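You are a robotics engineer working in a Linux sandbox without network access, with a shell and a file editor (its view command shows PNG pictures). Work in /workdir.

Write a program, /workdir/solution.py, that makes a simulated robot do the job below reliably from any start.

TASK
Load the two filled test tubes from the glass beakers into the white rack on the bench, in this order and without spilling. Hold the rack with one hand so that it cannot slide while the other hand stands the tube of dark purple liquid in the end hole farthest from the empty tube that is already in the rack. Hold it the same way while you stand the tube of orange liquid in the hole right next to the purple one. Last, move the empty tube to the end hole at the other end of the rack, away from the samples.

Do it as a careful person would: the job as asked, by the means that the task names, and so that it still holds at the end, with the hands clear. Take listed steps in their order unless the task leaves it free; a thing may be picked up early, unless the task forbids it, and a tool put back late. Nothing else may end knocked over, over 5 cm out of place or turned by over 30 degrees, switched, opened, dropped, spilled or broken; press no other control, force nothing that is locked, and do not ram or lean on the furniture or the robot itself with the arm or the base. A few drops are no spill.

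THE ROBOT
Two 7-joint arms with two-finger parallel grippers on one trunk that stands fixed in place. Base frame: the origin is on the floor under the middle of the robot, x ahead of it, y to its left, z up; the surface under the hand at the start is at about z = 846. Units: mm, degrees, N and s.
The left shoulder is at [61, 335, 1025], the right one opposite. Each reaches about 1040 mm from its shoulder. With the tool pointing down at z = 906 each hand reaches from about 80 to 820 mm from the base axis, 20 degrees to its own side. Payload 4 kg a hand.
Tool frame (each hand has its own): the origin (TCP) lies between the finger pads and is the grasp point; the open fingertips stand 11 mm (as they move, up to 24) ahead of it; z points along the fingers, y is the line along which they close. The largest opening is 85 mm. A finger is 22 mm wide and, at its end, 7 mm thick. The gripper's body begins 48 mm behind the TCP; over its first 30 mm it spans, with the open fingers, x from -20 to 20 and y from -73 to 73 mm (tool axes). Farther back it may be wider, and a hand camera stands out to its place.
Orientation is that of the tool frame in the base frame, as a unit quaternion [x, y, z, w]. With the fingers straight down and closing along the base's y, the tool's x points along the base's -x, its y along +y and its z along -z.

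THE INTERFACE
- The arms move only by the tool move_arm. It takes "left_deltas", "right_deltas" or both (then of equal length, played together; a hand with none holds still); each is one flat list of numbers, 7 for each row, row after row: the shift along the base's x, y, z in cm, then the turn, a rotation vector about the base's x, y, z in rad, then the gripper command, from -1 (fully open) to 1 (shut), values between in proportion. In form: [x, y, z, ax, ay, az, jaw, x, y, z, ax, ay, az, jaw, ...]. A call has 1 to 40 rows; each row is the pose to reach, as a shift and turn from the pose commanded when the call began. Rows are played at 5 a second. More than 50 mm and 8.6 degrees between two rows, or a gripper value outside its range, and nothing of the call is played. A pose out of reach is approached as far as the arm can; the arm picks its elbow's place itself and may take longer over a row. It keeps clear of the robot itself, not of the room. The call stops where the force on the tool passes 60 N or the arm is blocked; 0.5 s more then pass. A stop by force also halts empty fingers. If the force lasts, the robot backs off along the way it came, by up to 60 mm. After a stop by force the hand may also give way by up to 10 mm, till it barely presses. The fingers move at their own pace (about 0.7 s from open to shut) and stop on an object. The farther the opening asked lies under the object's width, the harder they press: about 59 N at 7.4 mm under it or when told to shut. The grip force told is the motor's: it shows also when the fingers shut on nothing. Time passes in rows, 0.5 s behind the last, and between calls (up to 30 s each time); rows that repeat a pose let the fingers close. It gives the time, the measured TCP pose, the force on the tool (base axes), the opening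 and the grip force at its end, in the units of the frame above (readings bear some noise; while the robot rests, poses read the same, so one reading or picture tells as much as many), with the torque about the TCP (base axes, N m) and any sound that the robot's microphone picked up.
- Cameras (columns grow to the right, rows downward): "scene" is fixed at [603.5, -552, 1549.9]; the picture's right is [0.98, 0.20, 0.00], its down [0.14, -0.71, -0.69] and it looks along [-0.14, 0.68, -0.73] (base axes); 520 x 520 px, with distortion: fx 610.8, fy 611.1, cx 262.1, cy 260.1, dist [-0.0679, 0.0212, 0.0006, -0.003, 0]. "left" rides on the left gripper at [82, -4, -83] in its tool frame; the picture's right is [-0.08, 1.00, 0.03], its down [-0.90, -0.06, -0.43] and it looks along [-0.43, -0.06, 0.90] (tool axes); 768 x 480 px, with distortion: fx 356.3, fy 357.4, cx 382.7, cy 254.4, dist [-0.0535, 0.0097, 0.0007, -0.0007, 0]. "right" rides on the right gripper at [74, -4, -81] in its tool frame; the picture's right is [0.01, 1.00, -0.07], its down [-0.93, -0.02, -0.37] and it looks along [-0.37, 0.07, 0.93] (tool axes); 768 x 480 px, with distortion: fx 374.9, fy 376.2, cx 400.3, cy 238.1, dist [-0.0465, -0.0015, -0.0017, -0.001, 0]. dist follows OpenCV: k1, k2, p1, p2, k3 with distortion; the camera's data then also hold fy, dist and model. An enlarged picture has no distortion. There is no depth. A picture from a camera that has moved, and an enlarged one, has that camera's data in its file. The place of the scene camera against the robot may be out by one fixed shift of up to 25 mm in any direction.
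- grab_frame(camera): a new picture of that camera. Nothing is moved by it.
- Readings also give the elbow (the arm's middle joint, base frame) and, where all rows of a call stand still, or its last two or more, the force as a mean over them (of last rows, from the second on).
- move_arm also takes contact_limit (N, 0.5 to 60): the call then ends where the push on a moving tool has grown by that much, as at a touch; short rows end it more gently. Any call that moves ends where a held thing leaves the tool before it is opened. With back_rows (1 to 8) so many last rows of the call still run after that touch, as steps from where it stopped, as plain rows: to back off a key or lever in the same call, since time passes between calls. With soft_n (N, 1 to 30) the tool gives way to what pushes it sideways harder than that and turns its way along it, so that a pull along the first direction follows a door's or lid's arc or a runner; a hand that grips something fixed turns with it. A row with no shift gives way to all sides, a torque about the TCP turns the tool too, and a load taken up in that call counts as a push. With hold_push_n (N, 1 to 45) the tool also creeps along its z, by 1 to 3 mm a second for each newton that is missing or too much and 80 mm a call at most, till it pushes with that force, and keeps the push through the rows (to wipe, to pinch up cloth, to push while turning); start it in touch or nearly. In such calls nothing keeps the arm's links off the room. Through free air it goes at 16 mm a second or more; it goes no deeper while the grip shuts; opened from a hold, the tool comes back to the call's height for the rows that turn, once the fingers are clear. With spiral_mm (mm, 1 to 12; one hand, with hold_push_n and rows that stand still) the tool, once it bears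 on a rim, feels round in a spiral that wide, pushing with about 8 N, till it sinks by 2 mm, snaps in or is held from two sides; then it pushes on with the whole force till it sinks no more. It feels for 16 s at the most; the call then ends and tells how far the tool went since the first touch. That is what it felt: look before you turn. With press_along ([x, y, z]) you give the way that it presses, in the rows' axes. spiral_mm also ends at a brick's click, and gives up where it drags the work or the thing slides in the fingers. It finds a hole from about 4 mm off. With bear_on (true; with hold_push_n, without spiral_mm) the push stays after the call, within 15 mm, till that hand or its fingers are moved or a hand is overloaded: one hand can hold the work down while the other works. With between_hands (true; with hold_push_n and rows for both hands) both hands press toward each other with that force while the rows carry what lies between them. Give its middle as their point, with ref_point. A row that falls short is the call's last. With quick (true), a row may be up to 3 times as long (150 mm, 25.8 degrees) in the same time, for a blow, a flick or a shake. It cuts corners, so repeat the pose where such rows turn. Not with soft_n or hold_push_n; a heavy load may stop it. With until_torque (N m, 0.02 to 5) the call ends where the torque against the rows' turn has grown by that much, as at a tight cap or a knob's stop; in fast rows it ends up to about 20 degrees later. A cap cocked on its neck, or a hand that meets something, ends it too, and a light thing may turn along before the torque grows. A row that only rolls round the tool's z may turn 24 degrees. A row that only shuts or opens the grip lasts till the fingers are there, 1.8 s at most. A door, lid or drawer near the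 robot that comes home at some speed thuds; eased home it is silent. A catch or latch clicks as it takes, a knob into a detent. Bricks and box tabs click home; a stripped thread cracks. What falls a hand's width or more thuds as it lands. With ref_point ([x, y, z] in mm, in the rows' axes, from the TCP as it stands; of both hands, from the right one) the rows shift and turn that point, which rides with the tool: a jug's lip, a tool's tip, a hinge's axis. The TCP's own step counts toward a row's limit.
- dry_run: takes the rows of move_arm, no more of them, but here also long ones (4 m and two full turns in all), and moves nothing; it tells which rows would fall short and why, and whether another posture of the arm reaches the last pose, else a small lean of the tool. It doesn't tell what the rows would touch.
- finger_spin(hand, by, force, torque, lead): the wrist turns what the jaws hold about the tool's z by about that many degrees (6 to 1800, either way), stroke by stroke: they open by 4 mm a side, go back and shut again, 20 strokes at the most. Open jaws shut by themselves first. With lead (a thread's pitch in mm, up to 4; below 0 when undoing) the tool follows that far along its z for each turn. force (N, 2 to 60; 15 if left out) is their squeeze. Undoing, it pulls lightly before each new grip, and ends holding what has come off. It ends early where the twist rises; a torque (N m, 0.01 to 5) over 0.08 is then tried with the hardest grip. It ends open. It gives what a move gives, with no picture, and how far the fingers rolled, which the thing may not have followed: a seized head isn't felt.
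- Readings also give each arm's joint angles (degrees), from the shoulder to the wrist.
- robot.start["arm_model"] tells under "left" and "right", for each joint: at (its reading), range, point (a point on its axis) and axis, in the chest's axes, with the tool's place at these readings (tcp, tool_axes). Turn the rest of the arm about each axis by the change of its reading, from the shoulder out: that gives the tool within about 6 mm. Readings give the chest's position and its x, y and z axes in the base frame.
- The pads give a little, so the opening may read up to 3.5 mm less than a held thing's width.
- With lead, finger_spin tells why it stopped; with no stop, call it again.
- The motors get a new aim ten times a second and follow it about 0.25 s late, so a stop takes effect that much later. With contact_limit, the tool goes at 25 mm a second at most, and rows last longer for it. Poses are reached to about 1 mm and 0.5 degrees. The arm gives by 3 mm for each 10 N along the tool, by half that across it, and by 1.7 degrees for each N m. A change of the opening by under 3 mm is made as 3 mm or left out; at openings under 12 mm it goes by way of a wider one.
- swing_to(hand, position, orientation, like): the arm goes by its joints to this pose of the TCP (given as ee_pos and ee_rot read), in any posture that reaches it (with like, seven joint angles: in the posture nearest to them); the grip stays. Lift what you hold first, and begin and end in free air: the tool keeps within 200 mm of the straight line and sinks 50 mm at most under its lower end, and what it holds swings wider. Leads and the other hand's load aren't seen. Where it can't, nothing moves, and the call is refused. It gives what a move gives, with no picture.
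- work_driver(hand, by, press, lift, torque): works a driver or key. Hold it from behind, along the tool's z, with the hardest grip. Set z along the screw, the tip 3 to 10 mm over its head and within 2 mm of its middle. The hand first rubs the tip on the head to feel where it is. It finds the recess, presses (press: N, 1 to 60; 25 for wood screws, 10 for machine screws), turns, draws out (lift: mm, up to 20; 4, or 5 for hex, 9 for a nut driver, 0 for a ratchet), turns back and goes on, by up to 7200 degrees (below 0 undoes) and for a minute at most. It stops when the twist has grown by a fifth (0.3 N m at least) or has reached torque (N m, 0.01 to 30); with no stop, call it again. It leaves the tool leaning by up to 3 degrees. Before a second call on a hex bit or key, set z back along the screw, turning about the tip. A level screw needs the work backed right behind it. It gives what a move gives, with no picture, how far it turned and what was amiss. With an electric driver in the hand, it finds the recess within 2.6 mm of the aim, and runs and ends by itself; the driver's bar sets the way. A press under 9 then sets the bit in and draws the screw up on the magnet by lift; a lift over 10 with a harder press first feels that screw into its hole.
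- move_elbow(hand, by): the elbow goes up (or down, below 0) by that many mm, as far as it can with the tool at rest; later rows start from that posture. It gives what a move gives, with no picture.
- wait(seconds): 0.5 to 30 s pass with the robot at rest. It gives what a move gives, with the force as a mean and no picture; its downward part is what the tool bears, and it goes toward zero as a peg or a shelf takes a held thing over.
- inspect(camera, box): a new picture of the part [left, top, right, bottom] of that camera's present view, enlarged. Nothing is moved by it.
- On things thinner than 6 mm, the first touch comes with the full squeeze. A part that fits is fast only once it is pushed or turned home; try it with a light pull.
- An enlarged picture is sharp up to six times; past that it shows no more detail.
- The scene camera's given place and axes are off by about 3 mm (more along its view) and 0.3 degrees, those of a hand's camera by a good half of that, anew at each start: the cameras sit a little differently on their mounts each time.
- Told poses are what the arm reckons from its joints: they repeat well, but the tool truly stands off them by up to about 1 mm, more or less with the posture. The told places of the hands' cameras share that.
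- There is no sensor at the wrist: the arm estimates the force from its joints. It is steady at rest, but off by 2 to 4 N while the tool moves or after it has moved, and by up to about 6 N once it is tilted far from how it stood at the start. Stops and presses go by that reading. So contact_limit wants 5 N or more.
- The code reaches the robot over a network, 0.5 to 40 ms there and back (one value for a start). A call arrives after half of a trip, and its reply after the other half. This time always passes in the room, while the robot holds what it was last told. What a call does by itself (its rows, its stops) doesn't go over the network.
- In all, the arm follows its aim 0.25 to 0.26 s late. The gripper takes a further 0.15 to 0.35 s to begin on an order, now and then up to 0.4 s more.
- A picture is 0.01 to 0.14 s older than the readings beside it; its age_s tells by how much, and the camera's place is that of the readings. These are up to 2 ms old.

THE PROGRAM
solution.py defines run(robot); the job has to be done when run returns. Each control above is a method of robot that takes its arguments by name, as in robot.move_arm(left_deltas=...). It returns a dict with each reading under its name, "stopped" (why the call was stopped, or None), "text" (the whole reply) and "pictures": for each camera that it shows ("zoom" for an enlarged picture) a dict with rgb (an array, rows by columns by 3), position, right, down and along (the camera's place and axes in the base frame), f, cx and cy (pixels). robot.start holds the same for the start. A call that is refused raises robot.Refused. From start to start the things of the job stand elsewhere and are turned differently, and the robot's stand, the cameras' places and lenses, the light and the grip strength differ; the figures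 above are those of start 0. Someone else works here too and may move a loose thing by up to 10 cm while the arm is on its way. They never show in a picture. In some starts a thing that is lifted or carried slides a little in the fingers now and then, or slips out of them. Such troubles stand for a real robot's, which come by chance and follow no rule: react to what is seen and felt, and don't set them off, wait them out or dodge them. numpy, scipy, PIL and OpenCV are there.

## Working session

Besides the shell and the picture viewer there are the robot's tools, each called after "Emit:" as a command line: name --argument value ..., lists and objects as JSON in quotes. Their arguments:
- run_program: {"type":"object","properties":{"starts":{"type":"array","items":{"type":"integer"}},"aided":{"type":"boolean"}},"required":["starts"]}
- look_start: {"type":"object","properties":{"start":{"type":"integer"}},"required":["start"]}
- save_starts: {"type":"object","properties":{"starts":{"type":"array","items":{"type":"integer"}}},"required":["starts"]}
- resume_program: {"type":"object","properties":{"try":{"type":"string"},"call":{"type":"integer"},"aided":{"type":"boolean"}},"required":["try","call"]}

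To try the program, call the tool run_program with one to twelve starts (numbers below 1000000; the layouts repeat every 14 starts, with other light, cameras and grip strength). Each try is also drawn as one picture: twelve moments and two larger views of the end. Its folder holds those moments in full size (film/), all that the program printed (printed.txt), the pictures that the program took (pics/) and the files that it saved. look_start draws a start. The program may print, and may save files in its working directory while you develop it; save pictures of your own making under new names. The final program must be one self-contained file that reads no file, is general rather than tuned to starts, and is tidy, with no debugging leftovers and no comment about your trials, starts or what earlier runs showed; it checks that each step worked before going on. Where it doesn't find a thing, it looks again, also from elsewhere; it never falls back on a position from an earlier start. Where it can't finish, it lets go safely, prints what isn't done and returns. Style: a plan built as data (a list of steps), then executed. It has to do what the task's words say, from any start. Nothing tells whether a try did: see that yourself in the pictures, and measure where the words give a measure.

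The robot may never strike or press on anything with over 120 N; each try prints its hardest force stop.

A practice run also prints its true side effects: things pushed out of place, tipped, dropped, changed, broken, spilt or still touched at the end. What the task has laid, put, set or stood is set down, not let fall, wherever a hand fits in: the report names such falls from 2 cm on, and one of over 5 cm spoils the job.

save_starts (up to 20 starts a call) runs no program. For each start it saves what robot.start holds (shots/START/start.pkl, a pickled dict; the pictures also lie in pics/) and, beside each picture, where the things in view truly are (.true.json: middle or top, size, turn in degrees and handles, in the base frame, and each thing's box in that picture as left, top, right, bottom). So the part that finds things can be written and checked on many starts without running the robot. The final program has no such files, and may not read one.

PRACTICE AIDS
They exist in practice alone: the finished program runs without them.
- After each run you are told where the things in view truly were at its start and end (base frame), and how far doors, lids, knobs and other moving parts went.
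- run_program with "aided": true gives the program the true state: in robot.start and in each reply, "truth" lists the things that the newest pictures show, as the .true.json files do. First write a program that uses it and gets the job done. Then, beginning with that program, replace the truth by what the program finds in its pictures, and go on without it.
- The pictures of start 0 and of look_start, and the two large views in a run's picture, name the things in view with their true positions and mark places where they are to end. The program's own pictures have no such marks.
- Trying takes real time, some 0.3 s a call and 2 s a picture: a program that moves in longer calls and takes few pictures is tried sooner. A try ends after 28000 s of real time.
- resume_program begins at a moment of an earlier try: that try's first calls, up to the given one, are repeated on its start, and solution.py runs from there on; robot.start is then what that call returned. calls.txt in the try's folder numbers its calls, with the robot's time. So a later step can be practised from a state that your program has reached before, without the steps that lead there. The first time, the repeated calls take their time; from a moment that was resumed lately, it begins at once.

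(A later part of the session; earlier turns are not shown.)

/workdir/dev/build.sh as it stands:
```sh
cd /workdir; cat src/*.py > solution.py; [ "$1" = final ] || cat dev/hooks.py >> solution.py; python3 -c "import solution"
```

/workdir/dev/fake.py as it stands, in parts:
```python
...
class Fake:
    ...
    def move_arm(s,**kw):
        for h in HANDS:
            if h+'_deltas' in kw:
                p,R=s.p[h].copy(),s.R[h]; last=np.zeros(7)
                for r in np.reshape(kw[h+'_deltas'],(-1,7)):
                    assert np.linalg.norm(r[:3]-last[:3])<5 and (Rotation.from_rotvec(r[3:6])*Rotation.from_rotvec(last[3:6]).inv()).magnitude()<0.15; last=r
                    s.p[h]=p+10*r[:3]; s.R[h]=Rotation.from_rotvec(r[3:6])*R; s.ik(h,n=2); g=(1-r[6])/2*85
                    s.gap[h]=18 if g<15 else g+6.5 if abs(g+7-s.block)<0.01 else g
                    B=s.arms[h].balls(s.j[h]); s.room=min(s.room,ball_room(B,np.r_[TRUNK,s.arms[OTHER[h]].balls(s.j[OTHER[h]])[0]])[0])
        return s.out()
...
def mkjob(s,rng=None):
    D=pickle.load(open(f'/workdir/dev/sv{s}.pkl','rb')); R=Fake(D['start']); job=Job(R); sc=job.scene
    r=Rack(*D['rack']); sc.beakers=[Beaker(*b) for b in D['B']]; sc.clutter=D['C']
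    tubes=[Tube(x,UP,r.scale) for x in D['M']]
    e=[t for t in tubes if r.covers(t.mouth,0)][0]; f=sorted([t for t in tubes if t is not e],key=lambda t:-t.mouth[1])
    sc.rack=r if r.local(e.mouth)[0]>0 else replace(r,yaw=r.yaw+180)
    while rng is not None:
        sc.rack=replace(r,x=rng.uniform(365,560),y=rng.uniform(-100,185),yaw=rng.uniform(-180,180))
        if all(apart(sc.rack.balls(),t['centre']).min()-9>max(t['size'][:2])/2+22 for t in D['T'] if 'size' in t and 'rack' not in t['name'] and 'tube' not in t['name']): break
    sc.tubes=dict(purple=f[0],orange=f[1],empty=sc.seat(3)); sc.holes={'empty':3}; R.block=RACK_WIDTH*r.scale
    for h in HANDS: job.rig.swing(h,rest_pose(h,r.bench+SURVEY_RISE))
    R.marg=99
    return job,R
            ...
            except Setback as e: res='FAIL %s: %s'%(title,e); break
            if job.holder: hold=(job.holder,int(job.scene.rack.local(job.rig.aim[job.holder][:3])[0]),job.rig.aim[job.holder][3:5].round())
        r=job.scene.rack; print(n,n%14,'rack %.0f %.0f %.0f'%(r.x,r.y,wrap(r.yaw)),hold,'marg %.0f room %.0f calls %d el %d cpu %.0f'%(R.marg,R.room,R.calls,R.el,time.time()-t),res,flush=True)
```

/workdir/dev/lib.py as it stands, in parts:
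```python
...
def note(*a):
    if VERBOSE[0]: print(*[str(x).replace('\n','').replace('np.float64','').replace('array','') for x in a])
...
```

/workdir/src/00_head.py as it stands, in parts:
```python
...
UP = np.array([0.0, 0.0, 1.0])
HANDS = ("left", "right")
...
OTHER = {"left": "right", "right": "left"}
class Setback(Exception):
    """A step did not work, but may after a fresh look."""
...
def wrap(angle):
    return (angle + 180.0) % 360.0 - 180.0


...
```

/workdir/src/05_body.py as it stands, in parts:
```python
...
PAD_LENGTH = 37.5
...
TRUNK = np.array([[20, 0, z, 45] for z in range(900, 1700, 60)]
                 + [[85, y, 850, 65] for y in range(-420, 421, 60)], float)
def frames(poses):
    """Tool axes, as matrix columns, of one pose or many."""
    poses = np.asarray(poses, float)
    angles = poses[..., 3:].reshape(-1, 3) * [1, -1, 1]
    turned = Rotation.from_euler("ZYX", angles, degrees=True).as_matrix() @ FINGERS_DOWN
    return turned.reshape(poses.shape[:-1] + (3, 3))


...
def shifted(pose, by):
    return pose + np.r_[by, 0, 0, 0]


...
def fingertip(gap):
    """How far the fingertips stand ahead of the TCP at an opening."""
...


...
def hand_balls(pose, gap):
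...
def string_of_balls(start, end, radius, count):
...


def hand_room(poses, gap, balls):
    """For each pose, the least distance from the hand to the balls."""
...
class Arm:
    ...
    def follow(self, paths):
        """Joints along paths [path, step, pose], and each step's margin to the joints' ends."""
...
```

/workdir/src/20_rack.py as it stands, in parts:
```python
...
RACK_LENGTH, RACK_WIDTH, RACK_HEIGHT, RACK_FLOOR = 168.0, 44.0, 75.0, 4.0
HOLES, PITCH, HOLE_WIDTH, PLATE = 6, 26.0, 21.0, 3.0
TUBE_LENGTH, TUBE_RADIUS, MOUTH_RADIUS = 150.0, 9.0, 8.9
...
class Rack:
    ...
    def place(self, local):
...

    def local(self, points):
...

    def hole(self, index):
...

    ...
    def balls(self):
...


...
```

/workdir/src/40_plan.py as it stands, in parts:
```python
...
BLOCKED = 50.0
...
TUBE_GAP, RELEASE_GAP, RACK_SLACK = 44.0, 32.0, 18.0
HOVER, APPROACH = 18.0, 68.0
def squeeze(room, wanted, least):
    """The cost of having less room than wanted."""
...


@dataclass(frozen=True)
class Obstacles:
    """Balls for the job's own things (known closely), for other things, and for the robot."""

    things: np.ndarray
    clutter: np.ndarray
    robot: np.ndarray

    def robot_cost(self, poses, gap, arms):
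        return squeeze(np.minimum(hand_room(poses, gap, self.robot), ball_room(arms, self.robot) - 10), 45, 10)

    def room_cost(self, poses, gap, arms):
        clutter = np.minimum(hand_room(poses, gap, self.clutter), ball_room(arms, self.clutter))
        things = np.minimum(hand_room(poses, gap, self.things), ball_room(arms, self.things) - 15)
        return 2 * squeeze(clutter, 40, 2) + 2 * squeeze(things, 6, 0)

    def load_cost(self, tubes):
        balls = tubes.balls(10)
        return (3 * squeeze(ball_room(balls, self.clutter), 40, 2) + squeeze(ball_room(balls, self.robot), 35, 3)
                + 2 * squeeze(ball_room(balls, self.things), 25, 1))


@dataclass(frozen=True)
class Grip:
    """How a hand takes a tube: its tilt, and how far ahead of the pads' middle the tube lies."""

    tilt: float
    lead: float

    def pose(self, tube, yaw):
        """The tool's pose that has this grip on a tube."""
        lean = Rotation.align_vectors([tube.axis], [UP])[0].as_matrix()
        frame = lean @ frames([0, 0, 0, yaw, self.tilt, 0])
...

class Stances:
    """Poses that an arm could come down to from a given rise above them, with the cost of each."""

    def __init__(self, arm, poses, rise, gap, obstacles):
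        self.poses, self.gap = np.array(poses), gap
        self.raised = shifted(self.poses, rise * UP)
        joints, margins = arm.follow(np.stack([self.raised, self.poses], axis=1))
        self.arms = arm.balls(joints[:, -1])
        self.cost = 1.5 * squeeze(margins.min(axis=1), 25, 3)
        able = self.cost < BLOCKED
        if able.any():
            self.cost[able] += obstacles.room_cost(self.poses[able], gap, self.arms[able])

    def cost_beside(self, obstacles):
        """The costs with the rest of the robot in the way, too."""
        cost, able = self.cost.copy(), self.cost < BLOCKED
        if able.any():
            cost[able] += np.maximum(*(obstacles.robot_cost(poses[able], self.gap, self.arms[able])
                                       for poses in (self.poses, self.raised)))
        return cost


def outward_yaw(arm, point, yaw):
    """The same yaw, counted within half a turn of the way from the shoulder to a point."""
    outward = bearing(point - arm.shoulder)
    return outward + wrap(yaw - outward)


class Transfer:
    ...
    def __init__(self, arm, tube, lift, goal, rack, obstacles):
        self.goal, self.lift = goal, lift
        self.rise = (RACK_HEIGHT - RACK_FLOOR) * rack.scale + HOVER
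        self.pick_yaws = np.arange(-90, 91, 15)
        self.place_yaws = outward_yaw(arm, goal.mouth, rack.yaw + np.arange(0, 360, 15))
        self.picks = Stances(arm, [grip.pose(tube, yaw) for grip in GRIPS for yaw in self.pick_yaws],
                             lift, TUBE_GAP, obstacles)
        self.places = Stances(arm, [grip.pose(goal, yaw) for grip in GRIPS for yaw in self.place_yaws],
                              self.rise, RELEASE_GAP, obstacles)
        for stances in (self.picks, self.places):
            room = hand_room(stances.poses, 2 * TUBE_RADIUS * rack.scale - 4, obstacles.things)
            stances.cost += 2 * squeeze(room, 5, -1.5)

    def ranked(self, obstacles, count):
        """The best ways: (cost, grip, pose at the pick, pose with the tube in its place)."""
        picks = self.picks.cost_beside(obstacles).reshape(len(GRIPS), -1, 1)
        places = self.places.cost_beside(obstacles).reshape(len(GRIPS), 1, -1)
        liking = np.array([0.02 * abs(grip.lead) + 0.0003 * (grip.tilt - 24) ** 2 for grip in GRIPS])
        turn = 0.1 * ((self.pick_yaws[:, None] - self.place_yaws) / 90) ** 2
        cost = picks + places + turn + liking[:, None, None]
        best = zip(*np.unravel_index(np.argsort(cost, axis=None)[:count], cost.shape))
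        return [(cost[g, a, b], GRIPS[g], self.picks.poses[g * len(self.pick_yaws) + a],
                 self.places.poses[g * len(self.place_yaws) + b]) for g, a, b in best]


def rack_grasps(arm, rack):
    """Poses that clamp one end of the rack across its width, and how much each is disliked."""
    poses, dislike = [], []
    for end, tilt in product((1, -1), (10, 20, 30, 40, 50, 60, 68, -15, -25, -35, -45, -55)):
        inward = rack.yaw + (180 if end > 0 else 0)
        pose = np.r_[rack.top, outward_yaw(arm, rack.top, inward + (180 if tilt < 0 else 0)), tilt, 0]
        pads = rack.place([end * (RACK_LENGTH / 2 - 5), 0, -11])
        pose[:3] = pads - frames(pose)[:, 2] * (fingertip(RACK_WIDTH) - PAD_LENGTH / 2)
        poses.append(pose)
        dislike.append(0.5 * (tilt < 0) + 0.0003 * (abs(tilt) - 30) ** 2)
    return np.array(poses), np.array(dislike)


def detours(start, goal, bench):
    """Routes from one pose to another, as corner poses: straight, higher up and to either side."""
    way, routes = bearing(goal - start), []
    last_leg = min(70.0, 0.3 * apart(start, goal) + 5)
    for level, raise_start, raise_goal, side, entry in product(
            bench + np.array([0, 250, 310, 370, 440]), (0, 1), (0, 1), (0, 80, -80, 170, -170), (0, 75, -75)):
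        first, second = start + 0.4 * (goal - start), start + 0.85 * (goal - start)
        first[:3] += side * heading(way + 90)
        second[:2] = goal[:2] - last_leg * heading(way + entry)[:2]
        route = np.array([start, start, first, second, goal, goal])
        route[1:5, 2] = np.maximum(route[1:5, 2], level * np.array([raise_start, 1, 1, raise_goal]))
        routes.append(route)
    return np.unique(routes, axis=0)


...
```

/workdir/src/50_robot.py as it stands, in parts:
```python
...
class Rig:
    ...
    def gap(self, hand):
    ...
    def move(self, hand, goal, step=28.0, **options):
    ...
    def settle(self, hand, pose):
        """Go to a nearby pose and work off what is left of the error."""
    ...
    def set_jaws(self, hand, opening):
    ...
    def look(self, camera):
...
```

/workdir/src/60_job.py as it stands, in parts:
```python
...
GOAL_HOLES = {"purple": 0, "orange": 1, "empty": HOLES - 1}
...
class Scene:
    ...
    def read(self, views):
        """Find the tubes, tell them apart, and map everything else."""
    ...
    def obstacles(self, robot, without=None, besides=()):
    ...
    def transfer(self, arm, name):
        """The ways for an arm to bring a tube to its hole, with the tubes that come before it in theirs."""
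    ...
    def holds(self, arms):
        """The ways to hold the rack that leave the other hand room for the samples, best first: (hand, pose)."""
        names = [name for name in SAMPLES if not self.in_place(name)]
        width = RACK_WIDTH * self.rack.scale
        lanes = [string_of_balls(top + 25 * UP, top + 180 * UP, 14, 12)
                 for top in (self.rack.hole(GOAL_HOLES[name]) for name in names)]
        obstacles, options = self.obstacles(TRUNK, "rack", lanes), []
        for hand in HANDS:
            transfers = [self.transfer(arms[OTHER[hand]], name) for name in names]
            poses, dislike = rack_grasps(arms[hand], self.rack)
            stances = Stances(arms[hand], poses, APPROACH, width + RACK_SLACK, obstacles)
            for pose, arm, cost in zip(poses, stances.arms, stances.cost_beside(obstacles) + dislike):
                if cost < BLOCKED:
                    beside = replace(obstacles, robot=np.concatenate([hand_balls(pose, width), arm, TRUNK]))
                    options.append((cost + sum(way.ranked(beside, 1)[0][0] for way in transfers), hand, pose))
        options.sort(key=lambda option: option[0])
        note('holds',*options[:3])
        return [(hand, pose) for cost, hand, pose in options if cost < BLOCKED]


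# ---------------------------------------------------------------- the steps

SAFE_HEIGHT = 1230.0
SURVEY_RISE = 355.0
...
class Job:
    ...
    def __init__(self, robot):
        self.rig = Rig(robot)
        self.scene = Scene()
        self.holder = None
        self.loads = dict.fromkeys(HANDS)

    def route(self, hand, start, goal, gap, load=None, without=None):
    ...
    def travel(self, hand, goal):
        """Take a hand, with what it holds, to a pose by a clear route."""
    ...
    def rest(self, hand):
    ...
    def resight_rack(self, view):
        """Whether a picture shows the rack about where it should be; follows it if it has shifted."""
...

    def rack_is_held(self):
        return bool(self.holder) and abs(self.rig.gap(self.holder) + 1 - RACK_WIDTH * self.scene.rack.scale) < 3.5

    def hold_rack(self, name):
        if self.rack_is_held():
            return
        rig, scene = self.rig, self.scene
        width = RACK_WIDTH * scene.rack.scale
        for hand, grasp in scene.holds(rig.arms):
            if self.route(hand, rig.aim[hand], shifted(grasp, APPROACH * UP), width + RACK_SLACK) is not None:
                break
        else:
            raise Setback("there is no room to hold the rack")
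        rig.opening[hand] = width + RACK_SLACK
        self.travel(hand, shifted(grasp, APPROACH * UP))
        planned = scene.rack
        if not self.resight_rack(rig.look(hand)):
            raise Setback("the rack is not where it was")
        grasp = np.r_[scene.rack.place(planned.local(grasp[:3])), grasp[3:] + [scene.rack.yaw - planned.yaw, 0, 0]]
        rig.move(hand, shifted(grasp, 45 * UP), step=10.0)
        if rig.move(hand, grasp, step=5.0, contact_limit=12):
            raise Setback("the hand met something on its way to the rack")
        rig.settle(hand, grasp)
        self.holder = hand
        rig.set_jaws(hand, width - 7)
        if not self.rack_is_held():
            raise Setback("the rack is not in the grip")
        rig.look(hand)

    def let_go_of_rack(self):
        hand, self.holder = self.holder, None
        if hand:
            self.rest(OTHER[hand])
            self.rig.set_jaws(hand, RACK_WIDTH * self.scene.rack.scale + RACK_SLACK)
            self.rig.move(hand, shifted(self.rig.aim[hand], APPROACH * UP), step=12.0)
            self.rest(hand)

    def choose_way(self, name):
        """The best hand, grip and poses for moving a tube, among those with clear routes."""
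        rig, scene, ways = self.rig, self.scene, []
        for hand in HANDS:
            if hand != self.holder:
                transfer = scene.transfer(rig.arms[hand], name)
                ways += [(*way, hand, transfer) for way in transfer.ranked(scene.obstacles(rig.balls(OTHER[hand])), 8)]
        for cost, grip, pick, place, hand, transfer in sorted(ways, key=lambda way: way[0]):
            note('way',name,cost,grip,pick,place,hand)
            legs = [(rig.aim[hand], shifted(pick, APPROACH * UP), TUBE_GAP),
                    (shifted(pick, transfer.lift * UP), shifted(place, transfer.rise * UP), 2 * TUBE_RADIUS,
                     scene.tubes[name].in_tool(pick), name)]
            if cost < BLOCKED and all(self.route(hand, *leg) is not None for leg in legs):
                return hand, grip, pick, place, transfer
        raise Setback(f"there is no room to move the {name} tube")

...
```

```bash
cd /workdir/dev && cat > s4.py <<'EOF'
from fake import *
n=int(sys.argv[1]); job,R=mkjob(n%14,np.random.default_rng(n) if n>=14 else None); sc=job.scene; w=RACK_WIDTH*sc.rack.scale
for hand in sys.argv[2:]:
    arm=job.rig.arms[hand]; poses,dis=rack_grasps(arm,sc.rack); ob=sc.obstacles(TRUNK,'rack')
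    st=Stances(arm,poses,70,w+RACK_SLACK,ob); J,M=arm.follow(poses[:,None]); tr=[sc.transfer(job.rig.arms[OTHER[hand]],n) for n in SAMPLES]
    for i,p in enumerate(poses):
        if M[i,-1]<0: continue
        b=replace(ob,robot=np.concatenate([hand_balls(p,w),st.arms[i],TRUNK]))
        print(hand,p.round(),'cost %.1f'%st.cost[i],'marg %.0f'%M[i,-1],'clut %.0f things %.0f'%(hand_room(p[None],w+RACK_SLACK,ob.clutter)[0],hand_room(p[None],w+RACK_SLACK,ob.things)[0]),[(t.picks.cost_beside(b).min().round(1).item(),t.places.cost_beside(b).min().round(1).item()) for t in tr])
EOF
python3 s4.py 8 left right; export OMP_NUM_THREADS=1 OPENBLAS_NUM_THREADS=1; (python3 fake.py $(seq 14 41) > o1.txt 2>&1 &  python3 fake.py $(seq 42 69) > o2.txt 2>&1; wait); cat o1.txt o2.txt | grep -c ok;  cat o1.txt o2.txt | grep -E 'FAIL|marg (-|[0-3] )|room (-|[0-9] )'
```

```text
left [607. 153. 828. -18. -15.   0.] cost 1.7 marg 33 clut 3 things 25 [(0.0, 0.4), (0.0, 54.2)]
left [607. 153. 827. -18. -25.   0.] cost 76.2 marg 13 clut -0 things 42 [(0.0, 51.9), (0.0, 54.2)]
left [464. 200. 828. -18.  10.   0.] cost 0.5 marg 11 clut 70 things 8 [(0.0, 53.0), (0.0, 54.2)]
right [464. 200. 828. -18.  10.   0.] cost 0.0 marg 41 clut 70 things 8 [(51.2, 53.1), (53.2, 54.2)]
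right [463. 201. 827. -18.  20.   0.] cost 0.0 marg 45 clut 70 things 27 [(0.7, 52.2), (53.4, 53.1)]
right [463. 201. 827. -18.  30.   0.] cost 0.0 marg 48 clut 70 things 48 [(51.3, 51.7), (53.7, 52.9)]
right [462. 201. 827. -18.  40.   0.] cost 0.0 marg 50 clut 70 things 65 [(51.5, 51.9), (53.5, 51.8)]
right [462. 201. 826. -18.  50.   0.] cost 0.0 marg 48 clut 70 things 65 [(51.2, 51.1), (53.2, 1.3)]
right [462. 201. 826. -18.  60.   0.] cost 0.0 marg 42 clut 70 things 65 [(0.3, 0.4), (51.5, 1.0)]
right [461. 201. 826. -18.  68.   0.] cost 0.0 marg 37 clut 70 things 65 [(0.0, 0.1), (0.5, 0.5)]
right [464. 201. 828. 162. -15.   0.] cost 0.0 marg 43 clut 70 things 48 [(50.9, 52.3), (52.8, 53.7)]
right [463. 201. 827. 162. -25.   0.] cost 0.0 marg 47 clut 70 things 66 [(51.0, 51.5), (53.2, 51.9)]
right [463. 201. 827. 162. -35.   0.] cost 0.0 marg 49 clut 70 things 66 [(51.4, 50.9), (54.0, 1.2)]
right [462. 201. 827. 162. -45.   0.] cost 0.0 marg 50 clut 70 things 65 [(51.6, 0.6), (53.6, 0.5)]
right [462. 201. 826. 162. -55.   0.] cost 0.0 marg 45 clut 70 things 65 [(1.0, 0.2), (52.3, 0.2)]
50
21 7 rack 517 73 76 ('left', 81, array([-104.,   40.])) marg 3 room 70 calls 59 el 1 cpu 11 ok
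32 4 rack 396 63 -44 None marg 99 room 99 calls 2 el 0 cpu 2 FAIL hold the rack: there is no room to hold the rack
40 12 rack 507 98 159 None marg 99 room 99 calls 2 el 0 cpu 2 FAIL hold the rack: there is no room to hold the rack
44 2 rack 389 -26 -34 None marg 99 room 99 calls 2 el 0 cpu 2 FAIL hold the rack: there is no room to hold the rack
47 5 rack 510 115 -13 None marg 99 room 99 calls 2 el 0 cpu 2 FAIL hold the rack: there is no room to hold the rack
49 7 rack 436 69 -39 None marg 99 room 99 calls 2 el 0 cpu 2 FAIL hold the rack: there is no room to hold the rack
55 13 rack 527 148 -101 ('left', 81, array([79., 60.])) marg 2 room 44 calls 60 el 1 cpu 10 ok
65 9 rack 374 48 -45 None marg 99 room 99 calls 2 el 0 cpu 2 FAIL hold the rack: there is no room to hold the rack
69 13 rack 478 50 131 ('left', 79, array([131., -15.])) marg 3 room 59 calls 57 el 0 cpu 10 ok
```

```bash
cd /workdir && cat > dev/ed.py <<'EOF'
def sub(f,a,b):
    f='/workdir/'+f; s=open(f).read(); assert s.count(a)==1,(f,a,s.count(a)); open(f,'w').write(s.replace(a,b))
def span(f,a,z,b):
    f='/workdir/'+f; s=open(f).read(); i=s.index(a); j=s.index(z,i+1) if z else len(s); open(f,'w').write(s[:i]+b+s[j:])
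EOF
cd dev; python3 - <<'EOF'
from ed import *
f='src/40_plan.py'
span(f,'class Stances:','def outward_yaw','''class Stances:
    """Poses that an arm could go straight to from nearby entry poses, with the cost of each."""

    def __init__(self, arm, poses, back_off, gap, obstacles):
        self.poses, self.gap = np.array(poses), gap
        self.ends = np.stack([shifted(self.poses, back_off), self.poses])
        joints, margins = arm.follow(self.ends.transpose(1, 0, 2))
        self.arms = arm.balls(joints[:, -1])
        self.cost = 1.5 * squeeze(margins.min(axis=1), 25, 3)
        self.cost = self.cost_with(obstacles.room_cost)

    def cost_with(self, extra):
        cost, able = self.cost.copy(), self.cost < BLOCKED
        if able.any():
            cost[able] += np.maximum(*(extra(poses[able], self.gap, self.arms[able]) for poses in self.ends))
        return cost


''')
sub(f,"                             lift, TUBE_GAP","                             lift * UP, TUBE_GAP")
sub(f,"self.rise, RELEASE_GAP","self.rise * UP, RELEASE_GAP")
sub(f,"self.picks.cost_beside(obstacles)","self.picks.cost_with(obstacles.robot_cost)")
sub(f,"self.places.cost_beside(obstacles)","self.places.cost_with(obstacles.robot_cost)")
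span(f,'def rack_grasps','def detours','''@dataclass(frozen=True)
class Hold:
    """A grip on the rack, in the rack's own axes: the pads' middle, the hand's yaw and tilt, the width gripped."""

    pads: tuple
    yaw: float
    tilt: float
    width: float

    def pose(self, arm, rack):
        pose = np.r_[rack.place(self.pads), outward_yaw(arm, rack.top, rack.yaw + self.yaw), self.tilt, 0]
        return shifted(pose, frames(pose)[:, 2] * (PAD_LENGTH / 2 - fingertip(self.width)))

    def back_off(self, pose):
        return APPROACH * UP if self.width == RACK_WIDTH else -55 * frames(pose)[:, 2]

    def opening(self, rack):
        return self.width * rack.scale + RACK_SLACK

    @property
    def dislike(self):
        return 0.5 * (self.tilt < 0) + 0.0003 * (abs(self.tilt) - 30) ** 2 + 0.8 * (self.width < RACK_WIDTH)


# Either end can be clamped across its width, and the wall at the last hole can be pinched from either side.
HOLDS = [Hold((end * (RACK_LENGTH / 2 - 5), 0, -11), 180 * (end * tilt > 0), tilt, RACK_WIDTH)
         for end in (1, -1) for tilt in (10, 20, 30, 40, 50, 60, 68, -15, -25, -35, -45, -55)]
HOLDS += [Hold((RACK_LENGTH / 2 - WALL / 2, side * (RACK_WIDTH / 2 + 2), -21), -90 * side, tilt, WALL)
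          for side in (1, -1) for tilt in (54, 64, 74)]


''')
sub('src/20_rack.py',"HOLES, PITCH, HOLE_WIDTH, PLATE = 6, 26.0, 21.0, 3.0","HOLES, PITCH, HOLE_WIDTH, PLATE, WALL = 6, 26.0, 21.0, 3.0, 4.0")
f='src/60_job.py'
span(f,'''        width = RACK_WIDTH * self.rack.scale
        lanes''','''# ---------------------------------------------------------------- the steps''','''        lanes = [string_of_balls(top + 25 * UP, top + 180 * UP, 14, 12)
                 for top in (self.rack.hole(GOAL_HOLES[name]) for name in names)]
        obstacles, options = self.obstacles(TRUNK, "rack", lanes), []
        for hand in HANDS:
            transfers = [self.transfer(arms[OTHER[hand]], name) for name in names]
            for hold in HOLDS:
                pose = hold.pose(arms[hand], self.rack)
                stance = Stances(arms[hand], [pose], hold.back_off(pose), hold.opening(self.rack), obstacles)
                cost = stance.cost_with(obstacles.robot_cost)[0] + hold.dislike
                if cost < BLOCKED:
                    robot = np.concatenate([hand_balls(pose, hold.width), stance.arms[0], TRUNK])
                    cost += sum(way.ranked(replace(obstacles, robot=robot), 1)[0][0] for way in transfers)
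                options.append((cost, hand, hold))
        options.sort(key=lambda option: option[0])
        note('holds',*options[:3])
        return [(hand, hold) for cost, hand, hold in options if cost < BLOCKED]


''')
span(f,"    def rack_is_held","    def choose_way",'''    def rack_is_held(self):
        return bool(self.holder) and abs(self.rig.gap(self.holder) + 1 - self.hold.width * self.scene.rack.scale) < 3

    def hold_rack(self, name):
        if self.rack_is_held():
            return
        rig, scene = self.rig, self.scene
        for hand, hold in scene.holds(rig.arms):
            grasp = hold.pose(rig.arms[hand], scene.rack)
            entry = shifted(grasp, hold.back_off(grasp))
            if self.route(hand, rig.aim[hand], entry, hold.opening(scene.rack)) is not None:
                break
        else:
            raise Setback("there is no room to hold the rack")
        rig.opening[hand] = hold.opening(scene.rack)
        self.travel(hand, entry)
        if not self.resight_rack(rig.look(hand)):
            raise Setback("the rack is not where it was")
        grasp = hold.pose(rig.arms[hand], scene.rack)
        grasp[3] = entry[3] + wrap(grasp[3] - entry[3])
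        rig.move(hand, shifted(grasp, 0.7 * hold.back_off(grasp)), step=10.0)
        if rig.move(hand, grasp, step=5.0, contact_limit=12):
            raise Setback("the hand met something on its way to the rack")
        rig.settle(hand, grasp)
        self.holder, self.hold = hand, hold
        rig.set_jaws(hand, max(hold.width * scene.rack.scale - 7, 0))
        if not self.rack_is_held():
            raise Setback("the rack is not in the grip")
        rig.look(hand)

    def let_go_of_rack(self):
        rig, hand = self.rig, self.holder
        if hand:
            self.rest(OTHER[hand])
            rig.set_jaws(hand, self.hold.opening(self.scene.rack))
            rig.move(hand, shifted(rig.aim[hand], self.hold.back_off(rig.aim[hand])), step=12.0)
            self.holder = None
            self.rest(hand)

''')
sub(f,"        self.holder = None\n        self.loads","        self.holder = self.hold = None\n        self.loads")
sub('dev/fake.py',"hold=(job.holder,int(job.scene.rack.local(job.rig.aim[job.holder][:3])[0]),job.rig.aim[job.holder][3:5].round())","hold=(job.holder,job.hold.pads[0],job.hold.yaw,job.hold.tilt)")
sub('dev/fake.py',"s.gap[h]=18 if g<15","s.gap[h]=(18 if s.p[h][2]>s.z else 3) if g<15")
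sub('dev/fake.py',"R.block=RACK_WIDTH*r.scale","R.block=RACK_WIDTH*r.scale; R.z=r.z")
EOF
export OMP_NUM_THREADS=1 OPENBLAS_NUM_THREADS=1; (python3 fake.py 8 21 32 40 44 > o1.txt 2>&1 &  python3 fake.py 47 49 55 65 69 > o2.txt 2>&1; wait); cat o1.txt o2.txt
```

```text
8 8 rack 535 177 -18 None marg 99 room 99 calls 2 el 0 cpu 3 FAIL hold the rack: there is no room to hold the rack
21 7 rack 517 73 76 ('left', 79.0, 180, 40) marg 3 room 70 calls 59 el 1 cpu 12 ok
32 4 rack 396 63 -44 ('left', 82.0, -90, 54) marg 14 room 68 calls 65 el 3 cpu 12 ok
40 12 rack 507 98 159 ('left', 82.0, 90, 54) marg 20 room 70 calls 61 el 0 cpu 11 ok
44 2 rack 389 -26 -34 ('left', 82.0, -90, 54) marg 12 room 70 calls 59 el 0 cpu 11 ok
47 5 rack 510 115 -13 None marg 99 room 99 calls 2 el 0 cpu 3 FAIL hold the rack: there is no room to hold the rack
49 7 rack 436 69 -39 ('left', 82.0, 90, 54) marg 4 room 52 calls 64 el 2 cpu 12 ok
55 13 rack 527 148 -101 ('left', 79.0, 180, 60) marg 2 room 44 calls 60 el 1 cpu 11 ok
65 9 rack 374 48 -45 ('left', 82.0, -90, 54) marg 13 room 70 calls 61 el 2 cpu 11 ok
69 13 rack 478 50 131 ('left', 79.0, 0, -15) marg 3 room 59 calls 57 el 0 cpu 12 ok
```

```bash
cd /workdir/dev; python3 - <<'EOF'
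from ed import *
f='src/40_plan.py'
span(f,"# Either end can be clamped","def detours",'''# An end can be clamped across its width, or its wall pinched from a side: by the edge where a sample will stand.
HOLDS = [Hold((end * (RACK_LENGTH / 2 - 5), 0, -11), 180 * (end * tilt > 0), tilt, RACK_WIDTH)
         for end in (1, -1) for tilt in (10, 20, 30, 40, 50, 60, 68, -15, -25, -35, -45, -55)]
HOLDS += [Hold((end * (RACK_LENGTH - WALL) / 2, side * (RACK_WIDTH / 2 + out), -down), -90 * side, tilt, WALL)
          for end, out, down in ((1, 3, 21), (-1, 12, 17)) for side in (1, -1) for tilt in (54, 64, 74)]


''')
sub(f,"return 0.5 * (self.tilt < 0) + 0.0003 * (abs(self.tilt) - 30) ** 2 + 0.8 * (self.width < RACK_WIDTH)",
'''if self.width == WALL:
            return 1.0 + 0.6 * (self.pads[0] < 0)
        return 0.5 * (self.tilt < 0) + 0.0003 * (abs(self.tilt) - 30) ** 2''')
EOF
export OMP_NUM_THREADS=1 OPENBLAS_NUM_THREADS=1; (python3 fake.py 8 47 $(seq 70 110) > o1.txt 2>&1 &  python3 fake.py $(seq 111 150) > o2.txt 2>&1; wait); head -2 o1.txt; cat o1.txt o2.txt | grep -c ok;  cat o1.txt o2.txt | grep -E 'FAIL|marg (-|[0-3] )|room (-|[0-9] )'; cat o1.txt o2.txt | grep -c '82.0'
```

```text
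8 8 rack 535 177 -18 ('left', -82.0, -90, 74) marg 10 room 70 calls 65 el 4 cpu 13 ok
47 5 rack 510 115 -13 ('left', -82.0, -90, 54) marg 17 room 70 calls 61 el 1 cpu 12 ok
83
22
```

```bash
cd /workdir; sh dev/build.sh
```

```text
(no output)
```

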